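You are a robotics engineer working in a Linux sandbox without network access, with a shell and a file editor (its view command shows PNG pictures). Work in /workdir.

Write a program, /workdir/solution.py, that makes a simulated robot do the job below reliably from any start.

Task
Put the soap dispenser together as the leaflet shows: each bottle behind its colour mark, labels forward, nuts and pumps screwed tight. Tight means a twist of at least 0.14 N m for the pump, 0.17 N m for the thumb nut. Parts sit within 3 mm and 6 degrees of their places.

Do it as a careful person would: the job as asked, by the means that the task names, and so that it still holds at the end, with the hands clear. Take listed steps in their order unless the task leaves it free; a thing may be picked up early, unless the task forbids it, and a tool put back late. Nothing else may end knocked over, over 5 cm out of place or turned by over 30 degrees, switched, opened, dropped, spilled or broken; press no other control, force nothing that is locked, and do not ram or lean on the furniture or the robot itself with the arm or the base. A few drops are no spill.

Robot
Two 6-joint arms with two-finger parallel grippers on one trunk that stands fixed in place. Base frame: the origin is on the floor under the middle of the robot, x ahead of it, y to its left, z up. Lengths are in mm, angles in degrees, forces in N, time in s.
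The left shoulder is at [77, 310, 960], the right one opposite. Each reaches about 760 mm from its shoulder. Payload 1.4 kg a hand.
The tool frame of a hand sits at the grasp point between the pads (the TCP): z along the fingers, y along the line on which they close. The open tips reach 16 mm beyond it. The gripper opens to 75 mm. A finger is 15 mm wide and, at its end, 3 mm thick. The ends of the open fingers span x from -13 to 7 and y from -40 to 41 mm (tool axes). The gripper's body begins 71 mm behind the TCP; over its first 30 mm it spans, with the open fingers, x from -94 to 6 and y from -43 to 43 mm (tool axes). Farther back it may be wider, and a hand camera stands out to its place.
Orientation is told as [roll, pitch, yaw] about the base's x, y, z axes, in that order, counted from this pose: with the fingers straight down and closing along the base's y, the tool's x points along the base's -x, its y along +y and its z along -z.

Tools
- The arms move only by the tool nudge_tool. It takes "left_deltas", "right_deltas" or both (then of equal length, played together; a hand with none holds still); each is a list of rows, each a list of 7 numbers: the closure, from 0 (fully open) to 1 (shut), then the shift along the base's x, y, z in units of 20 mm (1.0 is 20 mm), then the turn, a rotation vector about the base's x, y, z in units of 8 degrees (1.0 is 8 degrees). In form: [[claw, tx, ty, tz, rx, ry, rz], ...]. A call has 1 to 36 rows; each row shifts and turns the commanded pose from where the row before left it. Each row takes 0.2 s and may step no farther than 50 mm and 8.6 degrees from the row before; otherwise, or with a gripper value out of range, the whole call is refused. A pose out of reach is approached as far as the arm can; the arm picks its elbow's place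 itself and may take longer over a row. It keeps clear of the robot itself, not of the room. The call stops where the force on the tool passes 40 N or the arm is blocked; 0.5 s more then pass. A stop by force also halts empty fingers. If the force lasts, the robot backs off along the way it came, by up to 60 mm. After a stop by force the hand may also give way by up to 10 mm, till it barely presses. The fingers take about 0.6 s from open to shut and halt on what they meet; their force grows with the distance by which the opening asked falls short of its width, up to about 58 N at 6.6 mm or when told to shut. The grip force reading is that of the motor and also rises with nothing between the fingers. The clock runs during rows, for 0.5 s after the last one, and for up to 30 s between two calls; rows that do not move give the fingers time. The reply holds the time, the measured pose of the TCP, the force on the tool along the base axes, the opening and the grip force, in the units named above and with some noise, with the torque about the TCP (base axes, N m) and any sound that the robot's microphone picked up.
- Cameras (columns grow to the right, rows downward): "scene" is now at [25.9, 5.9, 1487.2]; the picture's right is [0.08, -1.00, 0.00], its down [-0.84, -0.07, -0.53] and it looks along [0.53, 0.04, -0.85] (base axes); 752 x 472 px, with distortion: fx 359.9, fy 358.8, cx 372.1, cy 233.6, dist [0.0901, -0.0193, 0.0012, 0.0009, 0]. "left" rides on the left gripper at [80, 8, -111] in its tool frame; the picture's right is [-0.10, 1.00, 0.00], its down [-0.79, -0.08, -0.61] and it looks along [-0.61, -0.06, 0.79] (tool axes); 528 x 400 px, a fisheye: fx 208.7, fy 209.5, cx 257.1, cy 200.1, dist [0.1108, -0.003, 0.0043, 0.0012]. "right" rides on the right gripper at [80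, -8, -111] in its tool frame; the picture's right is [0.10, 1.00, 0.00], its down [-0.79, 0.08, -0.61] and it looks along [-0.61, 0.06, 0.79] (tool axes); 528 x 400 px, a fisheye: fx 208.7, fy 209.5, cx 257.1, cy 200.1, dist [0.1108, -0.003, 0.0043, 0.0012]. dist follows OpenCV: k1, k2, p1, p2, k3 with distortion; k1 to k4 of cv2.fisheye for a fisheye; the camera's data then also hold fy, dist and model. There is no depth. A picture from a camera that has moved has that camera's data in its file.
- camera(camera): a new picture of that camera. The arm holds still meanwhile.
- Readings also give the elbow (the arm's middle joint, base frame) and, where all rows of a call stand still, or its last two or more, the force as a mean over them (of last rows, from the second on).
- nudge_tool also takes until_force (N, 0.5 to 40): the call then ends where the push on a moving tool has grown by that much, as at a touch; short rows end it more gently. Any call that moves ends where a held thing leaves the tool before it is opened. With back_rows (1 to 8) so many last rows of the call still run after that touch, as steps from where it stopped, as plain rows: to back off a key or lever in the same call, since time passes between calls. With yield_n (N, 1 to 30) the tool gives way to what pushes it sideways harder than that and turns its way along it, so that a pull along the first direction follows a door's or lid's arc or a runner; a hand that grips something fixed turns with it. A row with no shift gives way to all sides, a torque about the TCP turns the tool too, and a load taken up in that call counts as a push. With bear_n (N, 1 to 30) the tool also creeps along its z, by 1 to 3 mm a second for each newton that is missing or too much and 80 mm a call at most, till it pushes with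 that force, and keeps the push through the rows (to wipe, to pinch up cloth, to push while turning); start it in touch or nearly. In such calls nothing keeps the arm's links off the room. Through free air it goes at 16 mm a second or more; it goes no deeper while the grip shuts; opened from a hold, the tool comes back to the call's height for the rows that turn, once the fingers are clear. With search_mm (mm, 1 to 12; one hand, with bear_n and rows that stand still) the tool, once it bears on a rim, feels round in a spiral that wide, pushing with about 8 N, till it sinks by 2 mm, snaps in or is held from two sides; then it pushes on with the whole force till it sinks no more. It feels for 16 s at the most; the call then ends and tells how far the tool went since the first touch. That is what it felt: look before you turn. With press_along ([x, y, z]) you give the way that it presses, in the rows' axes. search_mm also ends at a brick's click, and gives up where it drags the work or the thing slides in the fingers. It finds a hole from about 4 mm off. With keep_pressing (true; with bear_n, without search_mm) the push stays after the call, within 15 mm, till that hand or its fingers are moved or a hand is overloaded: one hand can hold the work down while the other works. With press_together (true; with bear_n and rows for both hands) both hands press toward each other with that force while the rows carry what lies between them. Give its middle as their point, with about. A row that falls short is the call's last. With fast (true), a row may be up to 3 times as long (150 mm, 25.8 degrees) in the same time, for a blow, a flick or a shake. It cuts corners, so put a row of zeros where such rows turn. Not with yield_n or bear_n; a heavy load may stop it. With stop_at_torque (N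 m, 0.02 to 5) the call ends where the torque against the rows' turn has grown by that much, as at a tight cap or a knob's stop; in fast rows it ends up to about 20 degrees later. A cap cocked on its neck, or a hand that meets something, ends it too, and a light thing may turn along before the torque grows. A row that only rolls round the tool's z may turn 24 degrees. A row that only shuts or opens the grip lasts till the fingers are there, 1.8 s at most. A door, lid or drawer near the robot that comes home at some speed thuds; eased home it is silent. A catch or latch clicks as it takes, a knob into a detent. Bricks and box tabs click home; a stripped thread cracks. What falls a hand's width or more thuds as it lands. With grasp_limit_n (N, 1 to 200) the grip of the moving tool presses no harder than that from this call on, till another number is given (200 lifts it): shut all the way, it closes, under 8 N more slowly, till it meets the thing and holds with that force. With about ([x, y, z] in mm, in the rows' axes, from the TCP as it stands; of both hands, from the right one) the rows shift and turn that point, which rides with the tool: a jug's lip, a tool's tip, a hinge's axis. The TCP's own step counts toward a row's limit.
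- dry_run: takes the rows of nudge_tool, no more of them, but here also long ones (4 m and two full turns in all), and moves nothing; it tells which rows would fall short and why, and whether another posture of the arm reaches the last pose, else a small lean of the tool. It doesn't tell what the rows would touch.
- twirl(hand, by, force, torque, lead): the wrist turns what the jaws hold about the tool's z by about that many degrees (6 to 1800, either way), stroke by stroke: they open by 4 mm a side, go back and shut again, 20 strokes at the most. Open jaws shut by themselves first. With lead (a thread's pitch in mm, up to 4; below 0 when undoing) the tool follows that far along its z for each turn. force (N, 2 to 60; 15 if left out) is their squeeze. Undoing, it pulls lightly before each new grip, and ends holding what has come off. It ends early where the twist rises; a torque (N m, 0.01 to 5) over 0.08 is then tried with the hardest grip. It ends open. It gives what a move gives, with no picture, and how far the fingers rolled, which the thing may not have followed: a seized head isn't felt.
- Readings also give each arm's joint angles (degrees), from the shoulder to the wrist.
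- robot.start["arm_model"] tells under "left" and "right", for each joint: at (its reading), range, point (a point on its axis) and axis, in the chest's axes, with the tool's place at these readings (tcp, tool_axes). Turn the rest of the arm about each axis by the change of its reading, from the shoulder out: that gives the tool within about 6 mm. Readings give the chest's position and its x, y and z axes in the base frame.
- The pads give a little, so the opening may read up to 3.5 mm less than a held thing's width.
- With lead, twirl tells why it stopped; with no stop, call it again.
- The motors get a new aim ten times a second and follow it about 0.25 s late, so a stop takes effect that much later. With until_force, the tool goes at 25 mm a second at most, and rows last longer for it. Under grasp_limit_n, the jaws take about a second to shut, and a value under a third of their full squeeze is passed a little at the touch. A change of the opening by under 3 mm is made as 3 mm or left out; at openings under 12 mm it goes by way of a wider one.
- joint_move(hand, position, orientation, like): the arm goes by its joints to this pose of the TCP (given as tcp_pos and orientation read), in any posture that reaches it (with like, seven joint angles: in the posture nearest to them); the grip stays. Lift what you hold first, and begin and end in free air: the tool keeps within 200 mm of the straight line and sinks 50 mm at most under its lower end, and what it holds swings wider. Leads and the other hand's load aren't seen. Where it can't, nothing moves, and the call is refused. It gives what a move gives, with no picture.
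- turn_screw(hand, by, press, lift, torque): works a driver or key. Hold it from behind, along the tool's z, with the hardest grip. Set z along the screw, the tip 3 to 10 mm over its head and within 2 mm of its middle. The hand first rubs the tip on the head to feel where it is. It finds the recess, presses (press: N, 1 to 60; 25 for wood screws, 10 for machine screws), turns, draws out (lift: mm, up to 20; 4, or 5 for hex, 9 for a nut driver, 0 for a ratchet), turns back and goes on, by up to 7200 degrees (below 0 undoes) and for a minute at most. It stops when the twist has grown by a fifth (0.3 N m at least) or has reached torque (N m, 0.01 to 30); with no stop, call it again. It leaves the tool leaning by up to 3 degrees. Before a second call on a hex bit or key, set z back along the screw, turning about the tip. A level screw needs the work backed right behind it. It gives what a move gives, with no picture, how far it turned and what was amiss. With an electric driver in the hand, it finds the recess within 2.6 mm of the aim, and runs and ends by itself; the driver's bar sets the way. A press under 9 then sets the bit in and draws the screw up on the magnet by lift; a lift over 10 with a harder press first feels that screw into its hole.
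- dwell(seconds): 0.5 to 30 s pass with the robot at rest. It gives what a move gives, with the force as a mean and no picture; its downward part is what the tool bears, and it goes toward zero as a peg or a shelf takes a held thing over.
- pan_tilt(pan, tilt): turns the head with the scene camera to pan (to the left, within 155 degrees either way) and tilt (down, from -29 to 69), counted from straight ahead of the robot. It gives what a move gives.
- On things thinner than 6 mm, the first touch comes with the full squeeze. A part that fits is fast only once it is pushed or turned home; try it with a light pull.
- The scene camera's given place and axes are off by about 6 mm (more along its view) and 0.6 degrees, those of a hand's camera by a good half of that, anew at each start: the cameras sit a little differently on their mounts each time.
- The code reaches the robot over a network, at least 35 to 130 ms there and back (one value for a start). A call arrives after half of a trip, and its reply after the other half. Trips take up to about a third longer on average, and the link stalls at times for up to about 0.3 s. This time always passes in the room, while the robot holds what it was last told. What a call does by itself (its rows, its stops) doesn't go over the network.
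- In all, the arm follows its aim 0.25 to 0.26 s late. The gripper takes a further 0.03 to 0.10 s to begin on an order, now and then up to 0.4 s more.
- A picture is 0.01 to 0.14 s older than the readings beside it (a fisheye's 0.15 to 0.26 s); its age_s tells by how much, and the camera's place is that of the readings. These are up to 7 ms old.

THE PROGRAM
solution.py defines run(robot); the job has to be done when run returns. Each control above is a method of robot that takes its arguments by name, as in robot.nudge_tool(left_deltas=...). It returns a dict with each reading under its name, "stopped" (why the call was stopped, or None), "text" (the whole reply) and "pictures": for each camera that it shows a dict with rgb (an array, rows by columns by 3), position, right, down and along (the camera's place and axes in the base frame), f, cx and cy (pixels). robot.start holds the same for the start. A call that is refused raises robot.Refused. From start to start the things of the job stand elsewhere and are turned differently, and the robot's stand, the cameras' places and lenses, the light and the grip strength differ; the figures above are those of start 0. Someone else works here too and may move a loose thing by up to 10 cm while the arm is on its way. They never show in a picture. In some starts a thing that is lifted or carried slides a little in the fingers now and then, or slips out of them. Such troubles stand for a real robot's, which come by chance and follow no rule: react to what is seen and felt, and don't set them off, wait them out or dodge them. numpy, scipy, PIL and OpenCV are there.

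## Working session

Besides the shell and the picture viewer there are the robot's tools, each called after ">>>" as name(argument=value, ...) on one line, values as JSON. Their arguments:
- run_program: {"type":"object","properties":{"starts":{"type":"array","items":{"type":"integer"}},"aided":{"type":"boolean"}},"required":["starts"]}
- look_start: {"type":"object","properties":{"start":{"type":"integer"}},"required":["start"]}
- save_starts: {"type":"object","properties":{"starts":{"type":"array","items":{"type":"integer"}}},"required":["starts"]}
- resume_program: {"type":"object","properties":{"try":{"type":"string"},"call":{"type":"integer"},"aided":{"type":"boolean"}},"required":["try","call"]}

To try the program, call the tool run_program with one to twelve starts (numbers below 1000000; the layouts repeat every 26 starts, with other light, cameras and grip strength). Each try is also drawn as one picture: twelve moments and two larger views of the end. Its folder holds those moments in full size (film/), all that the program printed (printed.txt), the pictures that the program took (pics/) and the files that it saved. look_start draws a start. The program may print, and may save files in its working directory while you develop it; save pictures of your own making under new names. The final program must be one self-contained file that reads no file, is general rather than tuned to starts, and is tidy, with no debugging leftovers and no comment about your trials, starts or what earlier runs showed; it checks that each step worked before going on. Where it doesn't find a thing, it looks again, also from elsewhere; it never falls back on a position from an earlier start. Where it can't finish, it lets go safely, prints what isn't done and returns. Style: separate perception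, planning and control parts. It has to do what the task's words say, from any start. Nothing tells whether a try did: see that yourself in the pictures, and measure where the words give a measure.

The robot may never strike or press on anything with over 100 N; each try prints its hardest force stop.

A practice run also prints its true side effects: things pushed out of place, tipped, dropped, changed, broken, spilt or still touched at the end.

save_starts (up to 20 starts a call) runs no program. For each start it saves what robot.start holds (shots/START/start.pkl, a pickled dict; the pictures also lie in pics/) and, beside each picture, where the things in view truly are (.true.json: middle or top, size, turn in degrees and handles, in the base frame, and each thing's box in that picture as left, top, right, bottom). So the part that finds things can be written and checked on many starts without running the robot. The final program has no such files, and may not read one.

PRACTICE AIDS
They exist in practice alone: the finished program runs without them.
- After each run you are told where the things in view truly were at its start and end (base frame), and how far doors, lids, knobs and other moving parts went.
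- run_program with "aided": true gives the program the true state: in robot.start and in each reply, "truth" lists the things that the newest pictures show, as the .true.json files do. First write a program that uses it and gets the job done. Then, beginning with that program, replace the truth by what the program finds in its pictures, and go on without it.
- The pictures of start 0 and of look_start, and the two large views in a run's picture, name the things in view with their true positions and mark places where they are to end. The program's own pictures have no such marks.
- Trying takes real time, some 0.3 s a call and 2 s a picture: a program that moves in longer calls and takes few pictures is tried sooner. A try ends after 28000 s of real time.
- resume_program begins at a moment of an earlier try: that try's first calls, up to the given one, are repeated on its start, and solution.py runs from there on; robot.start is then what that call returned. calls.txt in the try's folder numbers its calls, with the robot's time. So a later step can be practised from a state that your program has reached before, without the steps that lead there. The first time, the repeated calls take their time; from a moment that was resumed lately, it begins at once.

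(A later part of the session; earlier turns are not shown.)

```bash
cd /workdir; ls; wc -l src/*.py; cat mk.sh ck.sh; cat src/m1_geometry.py src/m2_shapes.py
```

```text
ck.sh
dev
mk.sh
pics
runs
shots
solution.py
src
start0
tmp
  148 src/m1_geometry.py
  221 src/m2_shapes.py
  162 src/m3_vision.py
  254 src/m4_world.py
  121 src/m6_arm.py
  117 src/m7_plan.py
   74 src/m8_job.py
 1097 total
#!/bin/bash
# mk.sh experiment.py : build an experimental solution.py
cd /workdir; cat src/m*.py tmp/devtools.py "$@" > solution.py
#!/bin/bash
# ck.sh checkpoint.pkl -> tmp/blob.py
python3 -c "
import base64,zlib,sys
print('BLOB=',repr(base64.b64encode(zlib.compress(open('$1','rb').read()))))" > /workdir/tmp/blob.py
"""Put the soap dispenser together.

The file has four parts: geometry, perception, control and planning. Lengths are in mm, angles
in degrees, and a pose is a 4 x 4 matrix.

Perception matches outline models of the parts to the pictures. One Kalman filter holds the
parts' poses together with the errors of both arms and all three cameras, so every picture also
calibrates the robot. Control moves the soft arms with their joint friction allowed for. Planning
picks grasps and places within reach, goes through the leaflet's steps and checks each of them.
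"""
import copy
from collections import namedtuple

import cv2
import numpy as np

# ==================================================================================================
# Geometry
# ==================================================================================================

AXES = np.eye(3)
DEGREE = np.pi / 180


def rotation(vector):
    return cv2.Rodrigues(np.asarray(vector, float) * DEGREE)[0]


def turn_vector(R):
    return cv2.Rodrigues(np.ascontiguousarray(R[:3, :3]))[0].ravel() / DEGREE


def frame(R=AXES, t=(0, 0, 0)):
    T = np.eye(4)
    T[:3, :3], T[:3, 3] = R, t
    return T


def moved(x=0.0, y=0.0, z=0.0):
    return frame(t=(x, y, z))


def turned(x=0.0, y=0.0, z=0.0):
    return frame(rotation((x, y, z)))


def upright(x, y, z, yaw=0.0):
    return frame(rotation((0, 0, yaw)), (x, y, z))


def inverse(T):
    return frame(T[:3, :3].T, -T[:3, :3].T @ T[:3, 3])


def carry(T, points):
    return np.asarray(points, float) @ T[:3, :3].T + T[:3, 3]


def blend(A, B, share):
    """The pose that lies this share of the way from A to B."""
    R = rotation(share * turn_vector(B[:3, :3] @ A[:3, :3].T)) @ A[:3, :3]
    return frame(R, A[:3, 3] + share * (B[:3, 3] - A[:3, 3]))


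def heading(T):
    return np.arctan2(T[1, 0], T[0, 0]) / DEGREE


def lean(T):
    """The angle between a pose's z axis and the vertical."""
    return np.arccos(min(1.0, abs(T[2, 2]))) / DEGREE


def wrap(angle, period=360.0):
    return (angle + period / 2) % period - period / 2


def length(v):
    return np.linalg.norm(v, axis=-1)


# The six joints are: swing, shoulder, elbow, wrist pitch, wrist roll and spin.
SIDE = {"left": 1.0, "right": -1.0}
LOWEST = np.array([-140.0, -88, 30, -88, -88, -118])
HIGHEST = np.array([140.0, 118, 172, 88, 88, 118])
LINKS = (((0, 0, 0), 2, 0), ((20, 0, 0), 1, 0), ((0, 0, 264), 1, -90),
         ((245, 0, 60), 1, -90), ((0, 0, -74), 0, 0), ((0, 0, 0), 2, 0))
MASSES = ((1, 1.4, (0, 0, 130)), (2, 1.0, (120, 0, 50)), (3, 0.45, (0, 0, -55)), (5, 1.0, (-5, 0, -65)))
DOWN = frame(np.diag([-1.0, 1.0, -1.0]))
TOOL = moved(-44, 0, -166.3) @ DOWN


def shoulder(hand):
    return np.array([60.0, 300 * SIDE[hand], 960.0])


def link_frames(hand, joints):
    frames = [moved(*shoulder(hand))]
    for (offset, axis, zero), angle in zip(LINKS, joints):
        frames.append(frames[-1] @ frame(rotation(AXES[axis] * (angle + zero)), offset))
    return frames[1:]


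def tool_at(hand, joints):
    return link_frames(hand, joints)[-1] @ TOOL


def joints_at(hand, pose):
    """The joint angles for a tool pose. Out of reach, the elbow's angle falls below its range."""
    wrist = moved(*-shoulder(hand)) @ pose @ inverse(TOOL)
    swing = np.arctan2(wrist[1, 3], wrist[0, 3]) / DEGREE
    B = turned(z=-swing) @ wrist
    pitch, roll, spin = np.array([np.arctan2(B[0, 2], B[2, 2]), np.arcsin(np.clip(-B[1, 2], -1, 1)),
                                  np.arctan2(B[1, 0], B[1, 1])]) / DEGREE
    x, _, z = B[:3, 3] - (20, 0, 0) + rotation((0, pitch, 0)) @ (0, 0, 74)
    upper, fore = 264.0, np.hypot(245, 60)
    bend = np.arccos(np.clip((x * x + z * z - upper ** 2 - fore ** 2) / (2 * upper * fore), -1, 1))
    lift = (np.arctan2(x, z) - np.arctan2(fore * np.sin(bend), upper + fore * np.cos(bend))) / DEGREE
    elbow = (bend + np.arctan2(60, 245)) / DEGREE
    return np.array([swing, lift, elbow, pitch - lift - elbow + 180, roll, spin])


def joint_axes(frames):
    """A point on each joint's axis, and its direction."""
    return (np.array([T[:3, 3] for T in frames]),
            np.array([T[:3, link[1]] for T, link in zip(frames, LINKS)]))


def weight_torques(frames):
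    """The torque (N m) that the arm's own weight puts on each joint."""
    points, axes = joint_axes(frames)
    torques = np.zeros(6)
    for link, mass, middle in MASSES:
        lever = carry(frames[link], middle) - points
        torques[:link + 1] += (mass * 9.81e-3 * (lever[:, 0] * axes[:, 1] - lever[:, 1] * axes[:, 0]))[:link + 1]
    return torques


def joint_room(joints):
    """How far the joint nearest to an end of its range is from that end."""
    return min((joints - LOWEST).min(), (HIGHEST - joints).min())


def read_pose(reply, hand):
    roll, pitch, yaw = reply[hand + "_orientation"]
    return moved(*reply[hand + "_tcp_pos"]) @ turned(z=yaw) @ turned(y=pitch) @ turned(x=roll) @ DOWN


# ==================================================================================================
# Perception: what the parts look like
# ==================================================================================================

TABLE = 740.0                               # height of the table top
BOARD = (110.0, 160.0, 9.0)                 # half sizes and thickness of the two boards
BASE = (120.0, 62.0, 12.0)                  # the same of the holder's base; its front is its -y side
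ROW, PITCH, POST = 22.0, 56.0, 108.0        # y of the row of pockets, their spacing, x of the posts
POCKET, WALL_TOP = 25.3, 39.2               # half width and height of a pocket
POST_TOP, STUD_TOP = 103.0, 116.5
PAN_Y = -34.5                               # middle of the rim that takes the drip pan
BOTTLE_HALF, SHOULDER, NECK, BOTTLE_TOP = 23.8, 89.8, 10.8, 114.4
PLATE = (118.9, 21.0, 4.0)
NUT, NUT_TOP = 12.2, 15.2
PAN = (79.7, 19.6, 17.0)
COLLAR, COLLAR_TOP, PUMP_TOP, TUBE = 14.8, 20.7, 44.6, 60.0   # counted from the collar's lower rim
RAILS, RACK_TOP = 21.0, 81.0                # heights over the table at which plate and pumps wait

FINGER_LINES = (((7.6, 1.35, 15.8), (8.0, 6.6, -14.5), (8.05, 23.5, -55.2), (7.3, 24.2, -61.6),
                 (-42.8, 1.3, -27.0), (-6.35, -0.7, 13.3)),
                ((7.5, 2.2, 15.3), (8.15, 7.1, -14.5), (7.5, 22.8, -50.9), (4.5, 25.0, -66.5),
                 (-43.7, 1.7, -28.0), (-3.7, -0.5, 15.1)))


class Shape:
    """A part as sample points on its edges, and as solids that hide what lies behind them.

    An edge sample has a tangent, the normals of its two faces (zero for an edge that shows from
    every side), a rounding radius, a weight, and a weight for when it shows as a mere crease.
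    """

    def __init__(self, spacing):
        self.spacing = spacing
        self.boxes, self.cylinders = [], []
        self.rows = np.zeros((0, 15))

    def _add(self, points, *columns):
        one = np.ones((len(points), 1))
        self.rows = np.vstack([self.rows, np.hstack([points] + [one * c for c in columns])])

    def _shares(self, span, least=1):
        count = max(least, round(span / self.spacing))
        return (np.arange(count)[:, None] + 0.5) / count

    def line(self, a, b, weight=1.0, faces=np.zeros((2, 3)), radius=0.0, crease=1.0, trim=1.5):
        a, b, trim = np.array(a, float), np.array(b, float), trim + radius
        tangent, span = (b - a) / length(b - a), length(b - a) - 2 * trim
        self._add(a + tangent * (trim + span * self._shares(span)), tangent, *faces, radius, weight, crease)

    def rectangle(self, x0, x1, y0, y1, z, weight=1.0, up=0, **style):
        corners = [(x0, y0, z), (x1, y0, z), (x1, y1, z), (x0, y1, z), (x0, y0, z)]
        for a, b, side in zip(corners, corners[1:], (-AXES[1], AXES[0], AXES[1], -AXES[0])):
            self.line(a, b, weight, (side * abs(up), AXES[2] * up), **style)

    def circle(self, x, y, size, z, weight=1.0, up=0, radius=0.0, crease=1.0):
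        angles = 2 * np.pi * self._shares(4 * np.pi * size, 10)
        out = np.hstack([np.cos(angles), np.sin(angles), 0 * angles])
        self._add(size * out + (x, y, z), np.cross(AXES[2], out), out * abs(up), AXES[2] * up,
                  radius, weight, crease)

    def box(self, x0, x1, y0, y1, z0, z1):
        self.boxes.append(np.array([(x0, y0, z0), (x1, y1, z1)]))

    def block(self, x0, x1, y0, y1, z0, z1, foot=1.0, **style):
        self.box(x0, x1, y0, y1, z0, z1)
        self.rectangle(x0, x1, y0, y1, z1, 1.0, 1, **style)
        self.rectangle(x0, x1, y0, y1, z0, foot, -1, **style)
        if z1 - z0 > 20:
            for x, side_x in ((x0, -AXES[0]), (x1, AXES[0])):
                for y, side_y in ((y0, -AXES[1]), (y1, AXES[1])):
                    self.line((x, y, z0), (x, y, z1), 1.0, (side_x, side_y), **style)

    def cylinder(self, x, y, size, z0, z1, weight=1.0):
        self.cylinders.append((x, y, size, z0, z1))
        points = (x, y, z0 + 1) + AXES[2] * (z1 - z0 - 2) * self._shares(2 * (z1 - z0 - 2))
        for sense in (-1, 1):
            self._add(points, sense * AXES[2], np.zeros(6), -size, weight, 1.0)

    def edges(self, eye):
        """The points, tangents and weights of the edges that show from this place."""
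        points, tangents, A, B = (self.rows[:, i:i + 3] for i in (0, 3, 6, 9))
        radius, weight, crease = self.rows[:, 12:].T
        cores = points - radius[:, None] * (A + B)
        sight = eye - cores
        out = np.cross(tangents, sight)
        distance = length(out) + 1e-9
        out *= (np.where((out * (A + B)).sum(1) < 0, -1, 1) / distance)[:, None]
        inward = np.cross(out, tangents)
        inward *= np.sign((inward * sight).sum(1))[:, None]
        near = np.minimum(abs(radius) / distance, 0.9)[:, None]
        out = out * np.sqrt(1 - near ** 2) + near * inward
        a, b = (A * sight).sum(1) > 0, (B * sight).sum(1) > 0
        seen = cores + abs(radius)[:, None] * np.where((a & b)[:, None], (A + B) * 0.707, out)
        weight = weight * np.where(A.any(1), np.where(a & b, crease, a | b), distance > 1.3 * abs(radius))
        keep = (weight > 0) & ~self.hides(eye, np.where((radius < 0)[:, None], seen, points))
        return seen[keep], tangents[keep], weight[keep]

    def hides(self, eye, points, grow=-0.15):
        """Which of the sight lines from the eye to these points pass through the part."""
        rays = points - eye
        rays = np.where(abs(rays) < 1e-9, 1e-9, rays)
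        hidden = np.zeros(len(points), bool)
        for low, high in self.boxes:
            a, b = (low - grow - eye) / rays, (high + grow - eye) / rays
            enter, leave = np.minimum(a, b).max(1), np.maximum(a, b).min(1)
            hidden |= (enter < leave) & (leave > 0) & (enter < 1)
        flat = (rays[:, :2] ** 2).sum(1)
        for x, y, size, z0, z1 in self.cylinders:
            off = eye[:2] - (x, y)
            along = rays[:, :2] @ off
            root = np.sqrt(np.maximum(along ** 2 - flat * (off @ off - (size + grow) ** 2), 0))
            a, b = (z0 - grow - eye[2]) / rays[:, 2], (z1 + grow - eye[2]) / rays[:, 2]
            enter = np.maximum((-along - root) / flat, np.minimum(a, b))
            leave = np.minimum((root - along) / flat, np.maximum(a, b))
            hidden |= (enter < leave) & (leave > 0) & (enter < 1)
        return hidden

    def gap(self, points):
        """How far these points lie outside the part (negative: inside)."""
        gaps = [np.full(len(points), np.inf)]
        beyond = [np.maximum(low - points, points - high) for low, high in self.boxes]
        beyond += [np.c_[length(points[:, :2] - (x, y)) - size, np.maximum(z0 - points[:, 2], points[:, 2] - z1)]
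                   for x, y, size, z0, z1 in self.cylinders]
        gaps += [length(np.maximum(d, 0)) + np.minimum(d.max(1), 0) for d in beyond]
        return np.min(gaps, 0)


def holder_shape():
    shape, floor, x, y = Shape(4), 10.7, 84.65, 28.7
    shape.block(-118.55, 118.55, -60.4, 60.4, 0, floor, foot=0.5, crease=0.7)
    shape.rectangle(-x, x, ROW - y, ROW + y, WALL_TOP, 0.5)
    shape.rectangle(-83.1, 83.1, -56.1, -12.85, 13, 0.3)
    for middle in (-PITCH, 0, PITCH):
        shape.rectangle(middle - POCKET, middle + POCKET, ROW - POCKET, ROW + POCKET, WALL_TOP)
    for side in (-1, 1):
        shape.box(-x, x, *sorted((ROW + side * POCKET, ROW + side * y)), floor, WALL_TOP)
        for wall in ((POCKET, PITCH - POCKET), (PITCH + POCKET, x)):
            shape.box(*sorted(side * np.array(wall)), ROW - y, ROW + y, floor, WALL_TOP)
        for corner in (ROW - y, ROW + y):
            shape.line((side * x, corner, floor), (side * x, corner, WALL_TOP), 0.5)
        for size, z0, z1 in ((5.9, floor, POST_TOP), (2.65, POST_TOP, STUD_TOP)):
            shape.cylinder(side * POST, ROW, size, z0, z1, 0.5)
            shape.circle(side * POST, ROW, size, z1)
        shape.circle(side * POST, ROW, 5.9, floor)
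    return shape


def bottle_shape():
    """The label is on the -y side."""
    shape, half = Shape(3), BOTTLE_HALF
    shape.block(-half, half, -half, half, 0.55, SHOULDER, radius=4.2, crease=0.25)
    shape.cylinder(0, 0, NECK, SHOULDER, BOTTLE_TOP)
    shape.circle(0, 0, NECK, BOTTLE_TOP, 0.7, 1, crease=0.6)
    shape.circle(0, 0, 7.8, BOTTLE_TOP)
    shape.circle(0, 0, NECK, SHOULDER, 0.4)
    return shape


def plate_shape():
    shape, (x, y, z) = Shape(3), PLATE
    shape.box(-x, x, -y, y, 0, z)
    shape.rectangle(-x, x, -y, y, z)
    for middle, size in ((-POST, 3.5), (-PITCH, 12.3), (0, 12.3), (PITCH, 12.3), (POST, 3.5)):
        shape.circle(middle, 0, size, z)
    return shape


def nut_shape():
    shape = Shape(2.5)
    shape.cylinder(0, 0, NUT, 3.9, NUT_TOP)
    shape.circle(0, 0, NUT, NUT_TOP)
    shape.circle(0, 0, NUT, 3.9, 0.5)
    shape.circle(0, 0, 3.0, NUT_TOP)
    return shape


def pan_shape():
    shape, (x, y, z) = Shape(3), PAN
    shape.block(-x, x, -y, y, 2.2, z, crease=0.2, trim=5)
    return shape


def pump_shape():
    """The nozzle points along -y."""
    shape = Shape(2.5)
    shape.cylinder(0, 0, 2.4, -TUBE, 0, 0.5)
    shape.cylinder(0, 0, COLLAR, 0, COLLAR_TOP)
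    shape.circle(0, 0, COLLAR, 0, 1.0, -1)
    shape.circle(0, 0, COLLAR, COLLAR_TOP, 1.0, 1, radius=1.0, crease=0.3)
    shape.cylinder(0, 0, 5.0, COLLAR_TOP, 34.7)
    shape.cylinder(0, 0, 9.8, 34.7, PUMP_TOP)
    shape.circle(0, 0, 9.8, 34.7, 1.0, -1, radius=1.0, crease=0.3)
    shape.circle(0, 0, 9.8, PUMP_TOP, 1.0, 1, radius=1.0, crease=0.5)
    shape.block(-3.05, 3.05, -25.5, -8.8, 37, 44, radius=0.8, crease=0.3)
    return shape


def board_shape(rack=False):
    shape, (x, y, z) = Shape(8), BOARD
    shape.block(-x, x, -y, y, 0, z, foot=0.5, radius=2.5, crease=0.5)
    if rack:
        shape.block(-99.8, 99.8, 94.5, 134.5, 75.8, RACK_TOP, foot=0.5)
        shape.box(-99.8, -95, 94.5, 134.5, z, 75.8)
        shape.box(95, 99.8, 94.5, 134.5, z, 75.8)
    return shape


def finger_corners(hand, opening):
    """Both fingers' outlines as the hand's camera sees them, in the tool frame."""
    return [(np.array(corners) + (0, opening / 2, 0)) * (1, side * SIDE[hand], 1)
            for corners, side in zip(FINGER_LINES, (-1, 1))]


def finger_shape(hand, opening):
    shape = Shape(2.5)
    for corners in finger_corners(hand, opening):
        for i in (0, 1, 2, 4) if opening > 25 else (0, 1, 2):
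            shape.line(corners[i], corners[i + 1], trim=1.0)
    return shape
```

```bash
cd /workdir; cat src/m3_vision.py src/m4_world.py
```

```text
# ==================================================================================================
# Perception: pictures
# ==================================================================================================

GAMMA = 2.2
CLEAR_EDGE = 0.035        # the contrast at which an edge counts by half
Outline = namedtuple("Outline", "points pixels normals weights share")


def picture_pose(picture):
    u, _, v = np.linalg.svd(np.array([picture["right"], picture["down"], picture["along"]], float).T)
    return frame(u @ v, picture["position"])


class View:
    """One picture with its lens, its edges and the pose that its camera is believed to have."""

    def __init__(self, picture, camera):
        self.camera, self.pose = camera, picture_pose(picture)
        self.focal = np.array([picture["f"], picture["fy"]])
        self.centre = np.array([picture["cx"], picture["cy"]])
        self.lens, self.fisheye = [float(k) for k in picture["dist"]], picture["model"] == "fisheye"
        self.light = cv2.GaussianBlur((picture["rgb"].astype(np.float32) / 255) ** GAMMA, (0, 0), 0.6)
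        self.valid = np.zeros(self.light.shape[:2], np.uint8)
        self.valid[3:-3, 3:-3] = 1
        if self.fisheye:
            rows, columns = np.indices(self.valid.shape)
            self.valid[np.hypot(columns - self.centre[0], rows - self.centre[1]) > 1.25 * self.focal[0]] = 0
        self.free = self.valid.copy()
        red, green, blue = cv2.split(self.light)
        grey = (red + green + blue) / 3
        self.middle = np.median(grey[self.valid > 0])
        self.gain = 1 / GAMMA / self.middle / (cv2.GaussianBlur(grey, (0, 0), 1) / self.middle + 0.08) ** 0.77
        channels = np.dstack([grey, 1.2 * (red - blue), 1.6 * green - 0.8 * (red + blue)])
        self.slopes = [cv2.Sobel(channels, cv2.CV_32F, *way, ksize=3) / 8 for way in ((1, 0), (0, 1))]
        self._edge_maps = {}

    def cover(self, fingers):
        """Blind the view where the gripper is; the fingers' corners are given in the base frame."""
        hand = np.zeros_like(self.free)
        for corners in fingers:
            corners = np.insert(corners, 4, 1.6 * corners[4] - 0.6 * corners[5], 0)
            shares = np.linspace(0, 1, 4)[None, :, None]
            rim = corners[:, None] * (1 - shares) + np.roll(corners, -1, 0)[:, None] * shares
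            cv2.fillPoly(hand, [np.rint(self.project(rim.reshape(-1, 3))).astype(np.int32)], 1)
        hand[int(min(self.project(corners[3])[1] for corners in fingers)) - 2:] = 1
        self.free = self.valid & (1 - cv2.dilate(hand, np.ones((7, 7), np.uint8)))

    def through_lens(self, points):
        """Pixels of points in the camera's own frame."""
        x, y, z = points[..., 0], points[..., 1], points[..., 2]
        k = self.lens
        if self.fisheye:
            off = np.sqrt(x * x + y * y) + 1e-9
            angle = np.arctan2(off, z)
            s = angle * angle
            scale = angle * (1 + s * (k[0] + s * (k[1] + s * (k[2] + s * k[3])))) / off
            x, y = x * scale, y * scale
        else:
            x, y = x / np.maximum(z, 1e-3), y / np.maximum(z, 1e-3)
            s = np.minimum(x * x + y * y, 4)
            scale = 1 + s * (k[0] + s * (k[1] + s * k[4]))
            x, y = (x * scale + 2 * k[2] * x * y + k[3] * (s + 2 * x * x),
                    y * scale + 2 * k[3] * x * y + k[2] * (s + 2 * y * y))
        return np.stack([x, y], -1) * self.focal + self.centre

    def project(self, points):
        return self.through_lens((points - self.pose[:3, 3]) @ self.pose[:3, :3])

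    def pixel_size(self, point):
        return length(point - self.pose[:3, 3]) / self.focal[0]

    def index(self, pixels):
        rows, columns = self.valid.shape
        return (np.clip(pixels[..., 1] + 0.5, 0, rows - 1).astype(int),
                np.clip(pixels[..., 0] + 0.5, 0, columns - 1).astype(int))

    @staticmethod
    def sample(image, pixels, order=cv2.INTER_LINEAR):
        return cv2.remap(image, pixels.astype(np.float32), None, order)

    def unhidden(self, points, others):
        shown = np.ones(len(points), bool)
        for shape, pose in others:
            into = inverse(pose)
            shown &= ~shape.hides(carry(into, self.pose[:3, 3]), carry(into, points))
        return shown

    def outline(self, shape, pose, others=(), region=None):
        """A part's visible edge samples (points in its own frame), with the share of it in sight."""
        local, tangents, weights = shape.edges(carry(inverse(pose), self.pose[:3, 3]))
        points = carry(pose, local)
        pixels = self.project(points)
        along = (self.project(points + 0.1 * tangents @ pose[:3, :3].T) - pixels) / 0.1
        stretch = length(along) + 1e-12
        keep = stretch * self.pixel_size(points) > 0.25
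        weights = weights * np.minimum(1, stretch * shape.spacing / 2.5)
        whole = weights[keep].sum() + 1e-9
        keep &= (self.free if region is None else region)[self.index(pixels)] > 0
        keep &= (points - self.pose[:3, 3]) @ self.pose[:3, 2] > 0
        keep[keep] = self.unhidden(points[keep], others)
        normals = along[:, ::-1] * (-1, 1) / stretch[:, None]
        return Outline(local[keep], pixels[keep], normals[keep], weights[keep], weights[keep].sum() / whole)

    def edges_near(self, outline, reach, region):
        """For each sample, the offsets and strengths of the four best edges across it."""
        steps = np.arange(-reach - 1, reach + 1.01, 0.5)
        normals = outline.normals[:, None]
        tangents = normals[..., ::-1] * (1, -1)
        pixels = outline.pixels[:, None] + steps[:, None] * normals
        gx, gy = (sum(self.sample(slope, pixels + aside * tangents, cv2.INTER_CUBIC) for aside in (-1, 0, 1)) / 3
                  for slope in self.slopes)
        across = length(gx * normals[..., :1] + gy * normals[..., 1:])
        along = length(gx * tangents[..., :1] + gy * tangents[..., 1:])[:, 1:-1]
        before, here, after, pixels = across[:, :-2], across[:, 1:-1], across[:, 2:], pixels[:, 1:-1]
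        peak = (here > before) & (here >= after) & (region[self.index(pixels)] > 0)
        offsets = steps[1:-1] + peak * 0.25 * (before - after) / np.minimum(before - 2 * here + after, -1e-9)
        contrast = np.maximum(here - 1.2 * along, 0) * self.sample(self.gain, pixels)
        strengths = peak * contrast ** 2 / (contrast ** 2 + CLEAR_EDGE ** 2)
        best = np.argsort(-strengths, 1)[:, :4]
        return np.take_along_axis(offsets, best, 1), np.take_along_axis(strengths, best, 1)

    def edge_maps(self, spread):
        """For twelve directions, how much an edge within so many pixels stands out from the clutter."""
        if spread not in self._edge_maps:
            maps, (gx, gy) = [], self.slopes
            disc = cv2.getStructuringElement(cv2.MORPH_ELLIPSE, (2 * spread + 1,) * 2)
            for angle in np.arange(12) * np.pi / 12:
                c, s = np.float32(np.cos(angle)), np.float32(np.sin(angle))
                contrast = np.maximum(length(gx * c + gy * s) - 2 * length(gy * c - gx * s), 0) * self.gain
                strength = contrast ** 2 / (contrast ** 2 + CLEAR_EDGE ** 2) * self.free
                strength = cv2.GaussianBlur(cv2.dilate(strength, disc), (0, 0), 0.5 + 0.4 * spread)
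                maps.append((strength - 0.6 * cv2.blur(strength, (6 * spread + 9,) * 2)) * self.free)
            self._edge_maps[spread] = np.array(maps)
        return self._edge_maps[spread]

    def edge_score(self, pixels, normals, weights, spread):
        """How well each of many placings (the first index of pixels) of an outline meets edges."""
        directions = np.rint(np.arctan2(normals[:, 1], normals[:, 0]) / np.pi * 12).astype(int) % 12
        return self.edge_maps(spread)[(directions, *self.index(pixels))] @ weights / weights.sum()

    def pixel_slopes(self, points, normals):
        """Pixels moved along each normal for a millimetre along each base axis."""
        ahead, behind = (self.project(points[:, None] + step * AXES) for step in (0.05, -0.05))
        return ((ahead - behind) * normals[:, None]).sum(2) / 0.1

    def aimed(self, points, normals, weights, span):
        """The camera pose, within so many degrees of the believed one, that best puts points on edges."""
        local = carry(inverse(self.pose), points)
        ahead = local.mean(0) / length(local.mean(0))
        right = np.cross(AXES[1], ahead) / length(np.cross(AXES[1], ahead))
        steps = np.arange(-np.ceil(span / 0.7), span / 0.7 + 1) * 0.7
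        swings = np.array([rotation(a * right + b * np.cross(ahead, right)) for a in steps for b in steps])
        trials = []
        for closer in (-12, 0, 12) if span > 4 else (0,):
            for roll in (-5, -2.5, 0, 2.5, 5) if span > 4 else (0,):
                turns = swings @ rotation(roll * ahead)
                scores = self.edge_score(self.through_lens((local - closer * ahead) @ turns), normals, weights, 2)
                trials.append((scores.max(), frame(turns[scores.argmax()], closer * ahead)))
        return self.pose @ max(trials, key=lambda trial: trial[0])[1]


# ==================================================================================================
# Perception: where everything is
# ==================================================================================================

# Means and spreads of an arm's errors. Five rows go by joint: offset, sag per N m, backlash, scale
# error per 50 degrees, and a rest that changes with posture. The last is the pose of its mounting.
ARM_MEANS = np.array([[0, 0, 0, 0, 0, 0], [0, 0.1, -0.05, 0.3, 0.5, -1.0],
                      [-0.16, -0.07, -0.04, -0.07, -0.15, -0.21], [0, -0.3, 0, 0, 0, -0.07],
                      [0, 0, 0, 0, 0, 0], [0, -1.5, -1.5, 0, -1.0, 0]])
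ARM_SPREADS = np.array([[1.0, 1.2, 1.5, 2.0, 2.0, 2.0], [0, 0.15, 0.25, 0.6, 1.2, 0.6],
                        [0.04, 0.04, 0.04, 0.04, 0.04, 0.05], [0.15, 0.5, 0.3, 0.5, 0.6, 0.1],
                        [0.07, 0.07, 0.09, 0.12, 0.14, 0.14], [9, 3, 3, 0.25, 0.3, 0.3]])
MID_POSTURE = np.array([0, 15, 100, 55, 0, 0])
HAND_CAMERA_SPREAD = (3.5, 2.5, 3.5, 0.35, 0.35, 0.35)
SCENE_CAMERA_SPREAD = (6, 6, 10, 0.6, 0.6, 0.6)
DOUBTFUL = 0.3            # an outline that meets edges less than this is left out of a fit

Node = namedtuple("Node", "parent home slots")
Match = namedtuple("Match", "quality share")


def spread_on_plane(shift, yaw):
    return np.array([shift, shift, 0, 0, 0, yaw], float)


def turn_columns(points, axes):
    """The twists (about the base origin) of one degree round each of these axes."""
    return np.vstack([np.cross(points, axes).T * DEGREE, axes.T])


def offset_frame(home, offset):
    return frame(rotation(offset[3:]) @ home[:3, :3], home[:3, 3] + offset[:3])


class World:
    """A tree of frames whose errors share one Kalman filter.

    The roots are the base (None) and the two tools ("left", "right"). A part hangs on the base,
    on the holder once it is fitted, or on a tool while it is held.
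    """

    def __init__(self, start):
        self.state, self.covariance = np.zeros(0), np.zeros((0, 0))
        self.nodes, self.shapes = {}, {}
        self.arm_slots, self.joints, self.play, self.openings = {}, {}, {}, {}
        for hand in SIDE:
            self.arm_slots[hand] = self._allot(36)
            self._reset(self.arm_slots[hand], ARM_MEANS.ravel(), ARM_SPREADS.ravel())
            tool = read_pose(start, hand)
            self.joints[hand], self.play[hand] = joints_at(hand, tool), np.zeros(6)
            self.openings[hand] = start[hand + "_gripper_width"]
            mount = inverse(tool) @ picture_pose(start["pictures"][hand])
            self.put(hand + " camera", mount, HAND_CAMERA_SPREAD, hand)
            self.put(hand + " fingers", frame(), np.zeros(6), hand)

    def copy(self):
        other = copy.copy(self)
        other.__dict__ = {name: value.copy() for name, value in self.__dict__.items()}
        return other

    def _allot(self, count):
        self.state, self.covariance = np.pad(self.state, (0, count)), np.pad(self.covariance, (0, count))
        return np.arange(len(self.state) - count, len(self.state))

    def _reset(self, slots, values, spreads):
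        self.state[slots] = values
        self.covariance[slots] = self.covariance[:, slots] = 0
        self.covariance[slots, slots] = np.square(spreads)

    # ---- frames

    def put(self, name, pose, spread, parent=None, shape=None):
        """Believe anew that a thing has this pose in its parent's frame."""
        slots = self.nodes[name].slots if name in self.nodes else self._allot(6)
        self.nodes[name] = Node(parent, pose, slots)
        self._reset(slots, 0, spread)
        if shape is not None:
            self.shapes[name] = shape

    def loosen(self, name, spread):
        slots = self.nodes[name].slots
        self.covariance[slots, slots] += np.square(spread)

    def forget(self, name):
        self.shapes.pop(name, None)

    def parent(self, name):
        return self.nodes[name].parent

    def pose(self, name, within=None):
        if within is not None:
            return inverse(self.pose(within)) @ self.pose(name)
        if name is None:
            return frame()
        if name in SIDE:
            return self.true_links(name, self.joints[name], self.play[name])[-1] @ TOOL
        node = self.nodes[name]
        return self.pose(node.parent) @ offset_frame(node.home, self.state[node.slots])

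    def jacobian(self, name):
        """The twist of a frame, about the base origin, for a unit of each state."""
        if name is None:
            return np.zeros((6, len(self.state)))
        if name in SIDE:
            J, slots = self.jacobian(None), self.arm_slots[name]
            joints, play = self.joints[name], self.play[name]
            columns = turn_columns(*joint_axes(self.true_links(name, joints, play)))
            J[:, slots[:30]] = np.hstack([columns * row for row in self._factors(name, joints, play)])
            J[:, slots[30:]] = np.hstack([np.eye(6, 3), turn_columns(shoulder(name), AXES)])
            return J
        node = self.nodes[name]
        J, axes = self.jacobian(node.parent), self.pose(node.parent)[:3, :3]
        J[:3, node.slots[:3]] = axes
        J[:, node.slots[3:]] = turn_columns(self.pose(name)[:3, 3], axes.T)
        return J

    def relative_jacobian(self, name, other, point):
        J = self.jacobian(name) - self.jacobian(other)
        J[:3] += np.cross(J[3:].T, point).T * DEGREE
        return J

    def doubt(self, name, other):
        """Standard deviations of one frame's pose against another's, along and about the base axes."""
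        J = self.relative_jacobian(name, other, self.pose(name)[:3, 3])
        return np.sqrt(np.maximum(np.diag(J @ self.covariance @ J.T), 0))

    # ---- arms

    @staticmethod
    def _factors(hand, joints, play):
        return np.array([np.ones(6), weight_torques(link_frames(hand, joints)), play,
                         (joints - MID_POSTURE) / 50, np.ones(6)])

    def _joint_errors(self, hand, joints, play):
        return (self.state[self.arm_slots[hand][:30]].reshape(5, 6) * self._factors(hand, joints, play)).sum(0)

    def _mounting(self, hand):
        home = moved(*shoulder(hand))
        return offset_frame(home, self.state[self.arm_slots[hand][30:]]) @ inverse(home)

    def true_links(self, hand, joints, play):
        mounting = self._mounting(hand)
        return [mounting @ T for T in link_frames(hand, joints + self._joint_errors(hand, joints, play))]

    def motor_joints(self, hand, pose, play=np.zeros(6)):
        """The joint readings at which the tool truly has this pose."""
        joints = true = joints_at(hand, inverse(self._mounting(hand)) @ pose)
        for _ in range(3):
            joints = true - self._joint_errors(hand, joints, play)
        return joints

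    def arm_moved(self, hand, joints, play, opening):
        travel = length(joints - self.joints[hand]) + 2 * length(play - self.play[hand])
        kept, slots = np.exp(-travel / 40), self.arm_slots[hand][24:30]
        self.state[slots] *= kept
        self.covariance[slots] *= kept
        self.covariance[:, slots] *= kept
        self.covariance[slots, slots] += (1 - kept ** 2) * ARM_SPREADS[4] ** 2
        self.joints[hand], self.play[hand], self.openings[hand] = joints, play, opening

    # ---- pictures

    def view(self, picture, camera):
        view = View(picture, camera + " camera")
        if camera not in SIDE and (view.camera not in self.nodes
                                   or abs(self.nodes[view.camera].home - view.pose)[:3, :3].max() > 0.01):
            self.put(view.camera, view.pose, SCENE_CAMERA_SPREAD)
        view.pose = self.pose(view.camera)
        if camera in SIDE:
            self._fit(view, {camera + " fingers": finger_shape(camera, self.openings[camera])}, region=view.valid)
            view.cover([carry(self.pose(camera), corners) for corners in finger_corners(camera, self.openings[camera])])
        return view

    def solids(self, *without):
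        return [(shape, self.pose(name)) for name, shape in self.shapes.items() if name not in without]

    def observe(self, view, names=None):
        """Learn from a picture. Returns how well each thing in it matched, and how much of it showed."""
        view.pose = self.pose(view.camera)
        shapes = {name: self.shapes[name] for name in names or self.shapes
                  if view.outline(self.shapes[name], self.pose(name)).weights.sum() > 4}
        return self._fit(view, shapes, guess=self._first_guess(view, shapes))

    def _first_guess(self, view, shapes):
        """Where the camera's aim is too uncertain for a local fit, search for it."""
        names = [name for name in shapes if self.parent(name) not in SIDE]
        if not names:
            return None
        span = min(self.doubt(name, view.camera)[:3].max() / view.pixel_size(self.pose(name)[:3, 3])
                   for name in names) / view.focal[0] / DEGREE * 3
        outlines = [view.outline(shapes[name], self.pose(name), self.solids(name)) for name in names]
        points = np.vstack([carry(self.pose(name), o.points) for name, o in zip(names, outlines)])
        if span < 1.2 or len(points) < 40:
            return None
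        some = slice(None, None, 1 + len(points) // 400)
        aimed = view.aimed(points[some], np.vstack([o.normals for o in outlines])[some],
                           np.concatenate([o.weights for o in outlines])[some], min(span, 9))
        change, middle = view.pose @ inverse(aimed), points.mean(0)
        J = np.mean([self.relative_jacobian(name, view.camera, middle) for name in names], 0)
        spread = J @ self.covariance @ J.T + np.diag([1, 1, 1, 1.5, 1.5, 1.5]) ** 2
        twist = np.r_[carry(change, middle) - middle, turn_vector(change)]
        return self.state + self.covariance @ J.T @ np.linalg.solve(spread, twist)

    def _fit(self, view, shapes, guess=None, region=None):
        """An iterated Kalman update on the outlines' distances from edges, from coarse to fine."""
        region = view.free if region is None else region
        prior, covariance, matches = self.state, self.covariance, {}
        self.state = prior if guess is None else guess
        for blur in (4, 2.5, 1.5, 1, 0.7):
            view.pose = self.pose(view.camera)
            outlines = {name: view.outline(shape, self.pose(name), self.solids(name) if name in self.shapes else (),
                                           region) for name, shape in shapes.items()}
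            outlines = {name: o for name, o in outlines.items() if len(o.points) > 5}
            edges = {name: view.edges_near(o, int(np.ceil(2.5 * blur)), region) for name, o in outlines.items()}
            for _ in range(3 if outlines else 0):
                view.pose = self.pose(view.camera)
                size = 6 * len(outlines)
                J, information, pull = np.zeros((size, len(prior))), np.zeros((size, size)), np.zeros(size)
                for i, (name, outline) in enumerate(outlines.items()):
                    at, pose = slice(6 * i, 6 * i + 6), self.pose(name)
                    J[at] = self.relative_jacobian(name, view.camera, pose[:3, 3])
                    information[at, at], pull[at], quality = edge_evidence(view, pose, outline, *edges[name], blur)
                    matches[name] = Match(quality, outline.share)
                gain = self.covariance @ J.T @ np.linalg.inv(np.eye(size) + information @ J @ self.covariance @ J.T)
                self.state = prior + gain @ (pull + information @ J @ (self.state - prior))
                covariance = self.covariance - gain @ information @ J @ self.covariance
        self.covariance = (covariance + covariance.T) / 2
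        view.pose = self.pose(view.camera)
        return matches


def edge_evidence(view, pose, outline, offsets, strengths, blur):
    """What the edges near an outline say of a part's twist: information, pull, and the match's quality."""
    points = carry(pose, outline.points)
    offsets = offsets - ((view.project(points) - outline.pixels) * outline.normals).sum(1)[:, None]
    votes = strengths * np.exp(-0.5 * (offsets / blur) ** 2)
    total = votes.sum(1)
    weights = outline.weights * total / (total + 0.15)
    quality = weights.sum() / outline.weights.sum()
    weights = weights / (1 + blur ** 2) * (quality > DOUBTFUL)
    slopes = view.pixel_slopes(points, outline.normals)
    rows = np.hstack([slopes, np.cross(points - pose[:3, 3], slopes) * DEGREE])
    information = rows.T @ (rows * weights[:, None])
    pull = 1.3 * rows.T @ (weights * (votes * offsets).sum(1) / (total + 1e-9))
    # The model's own errors do not average out over the samples: they set a floor, most of all in depth.
    middle = points.mean(0)
    sight, size = middle - view.pose[:3, 3], length(points - middle).mean() + 2
    floor = 0.2 * view.pixel_size(middle)
    noise = np.diag([floor] * 3 + [floor / size / DEGREE] * 3) ** 2
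    noise[:3, :3] += np.outer(sight, sight) * (0.8 * floor / size) ** 2
    damping = np.linalg.inv(np.eye(6) + information @ noise)
    return damping @ information, damping @ pull, quality
```

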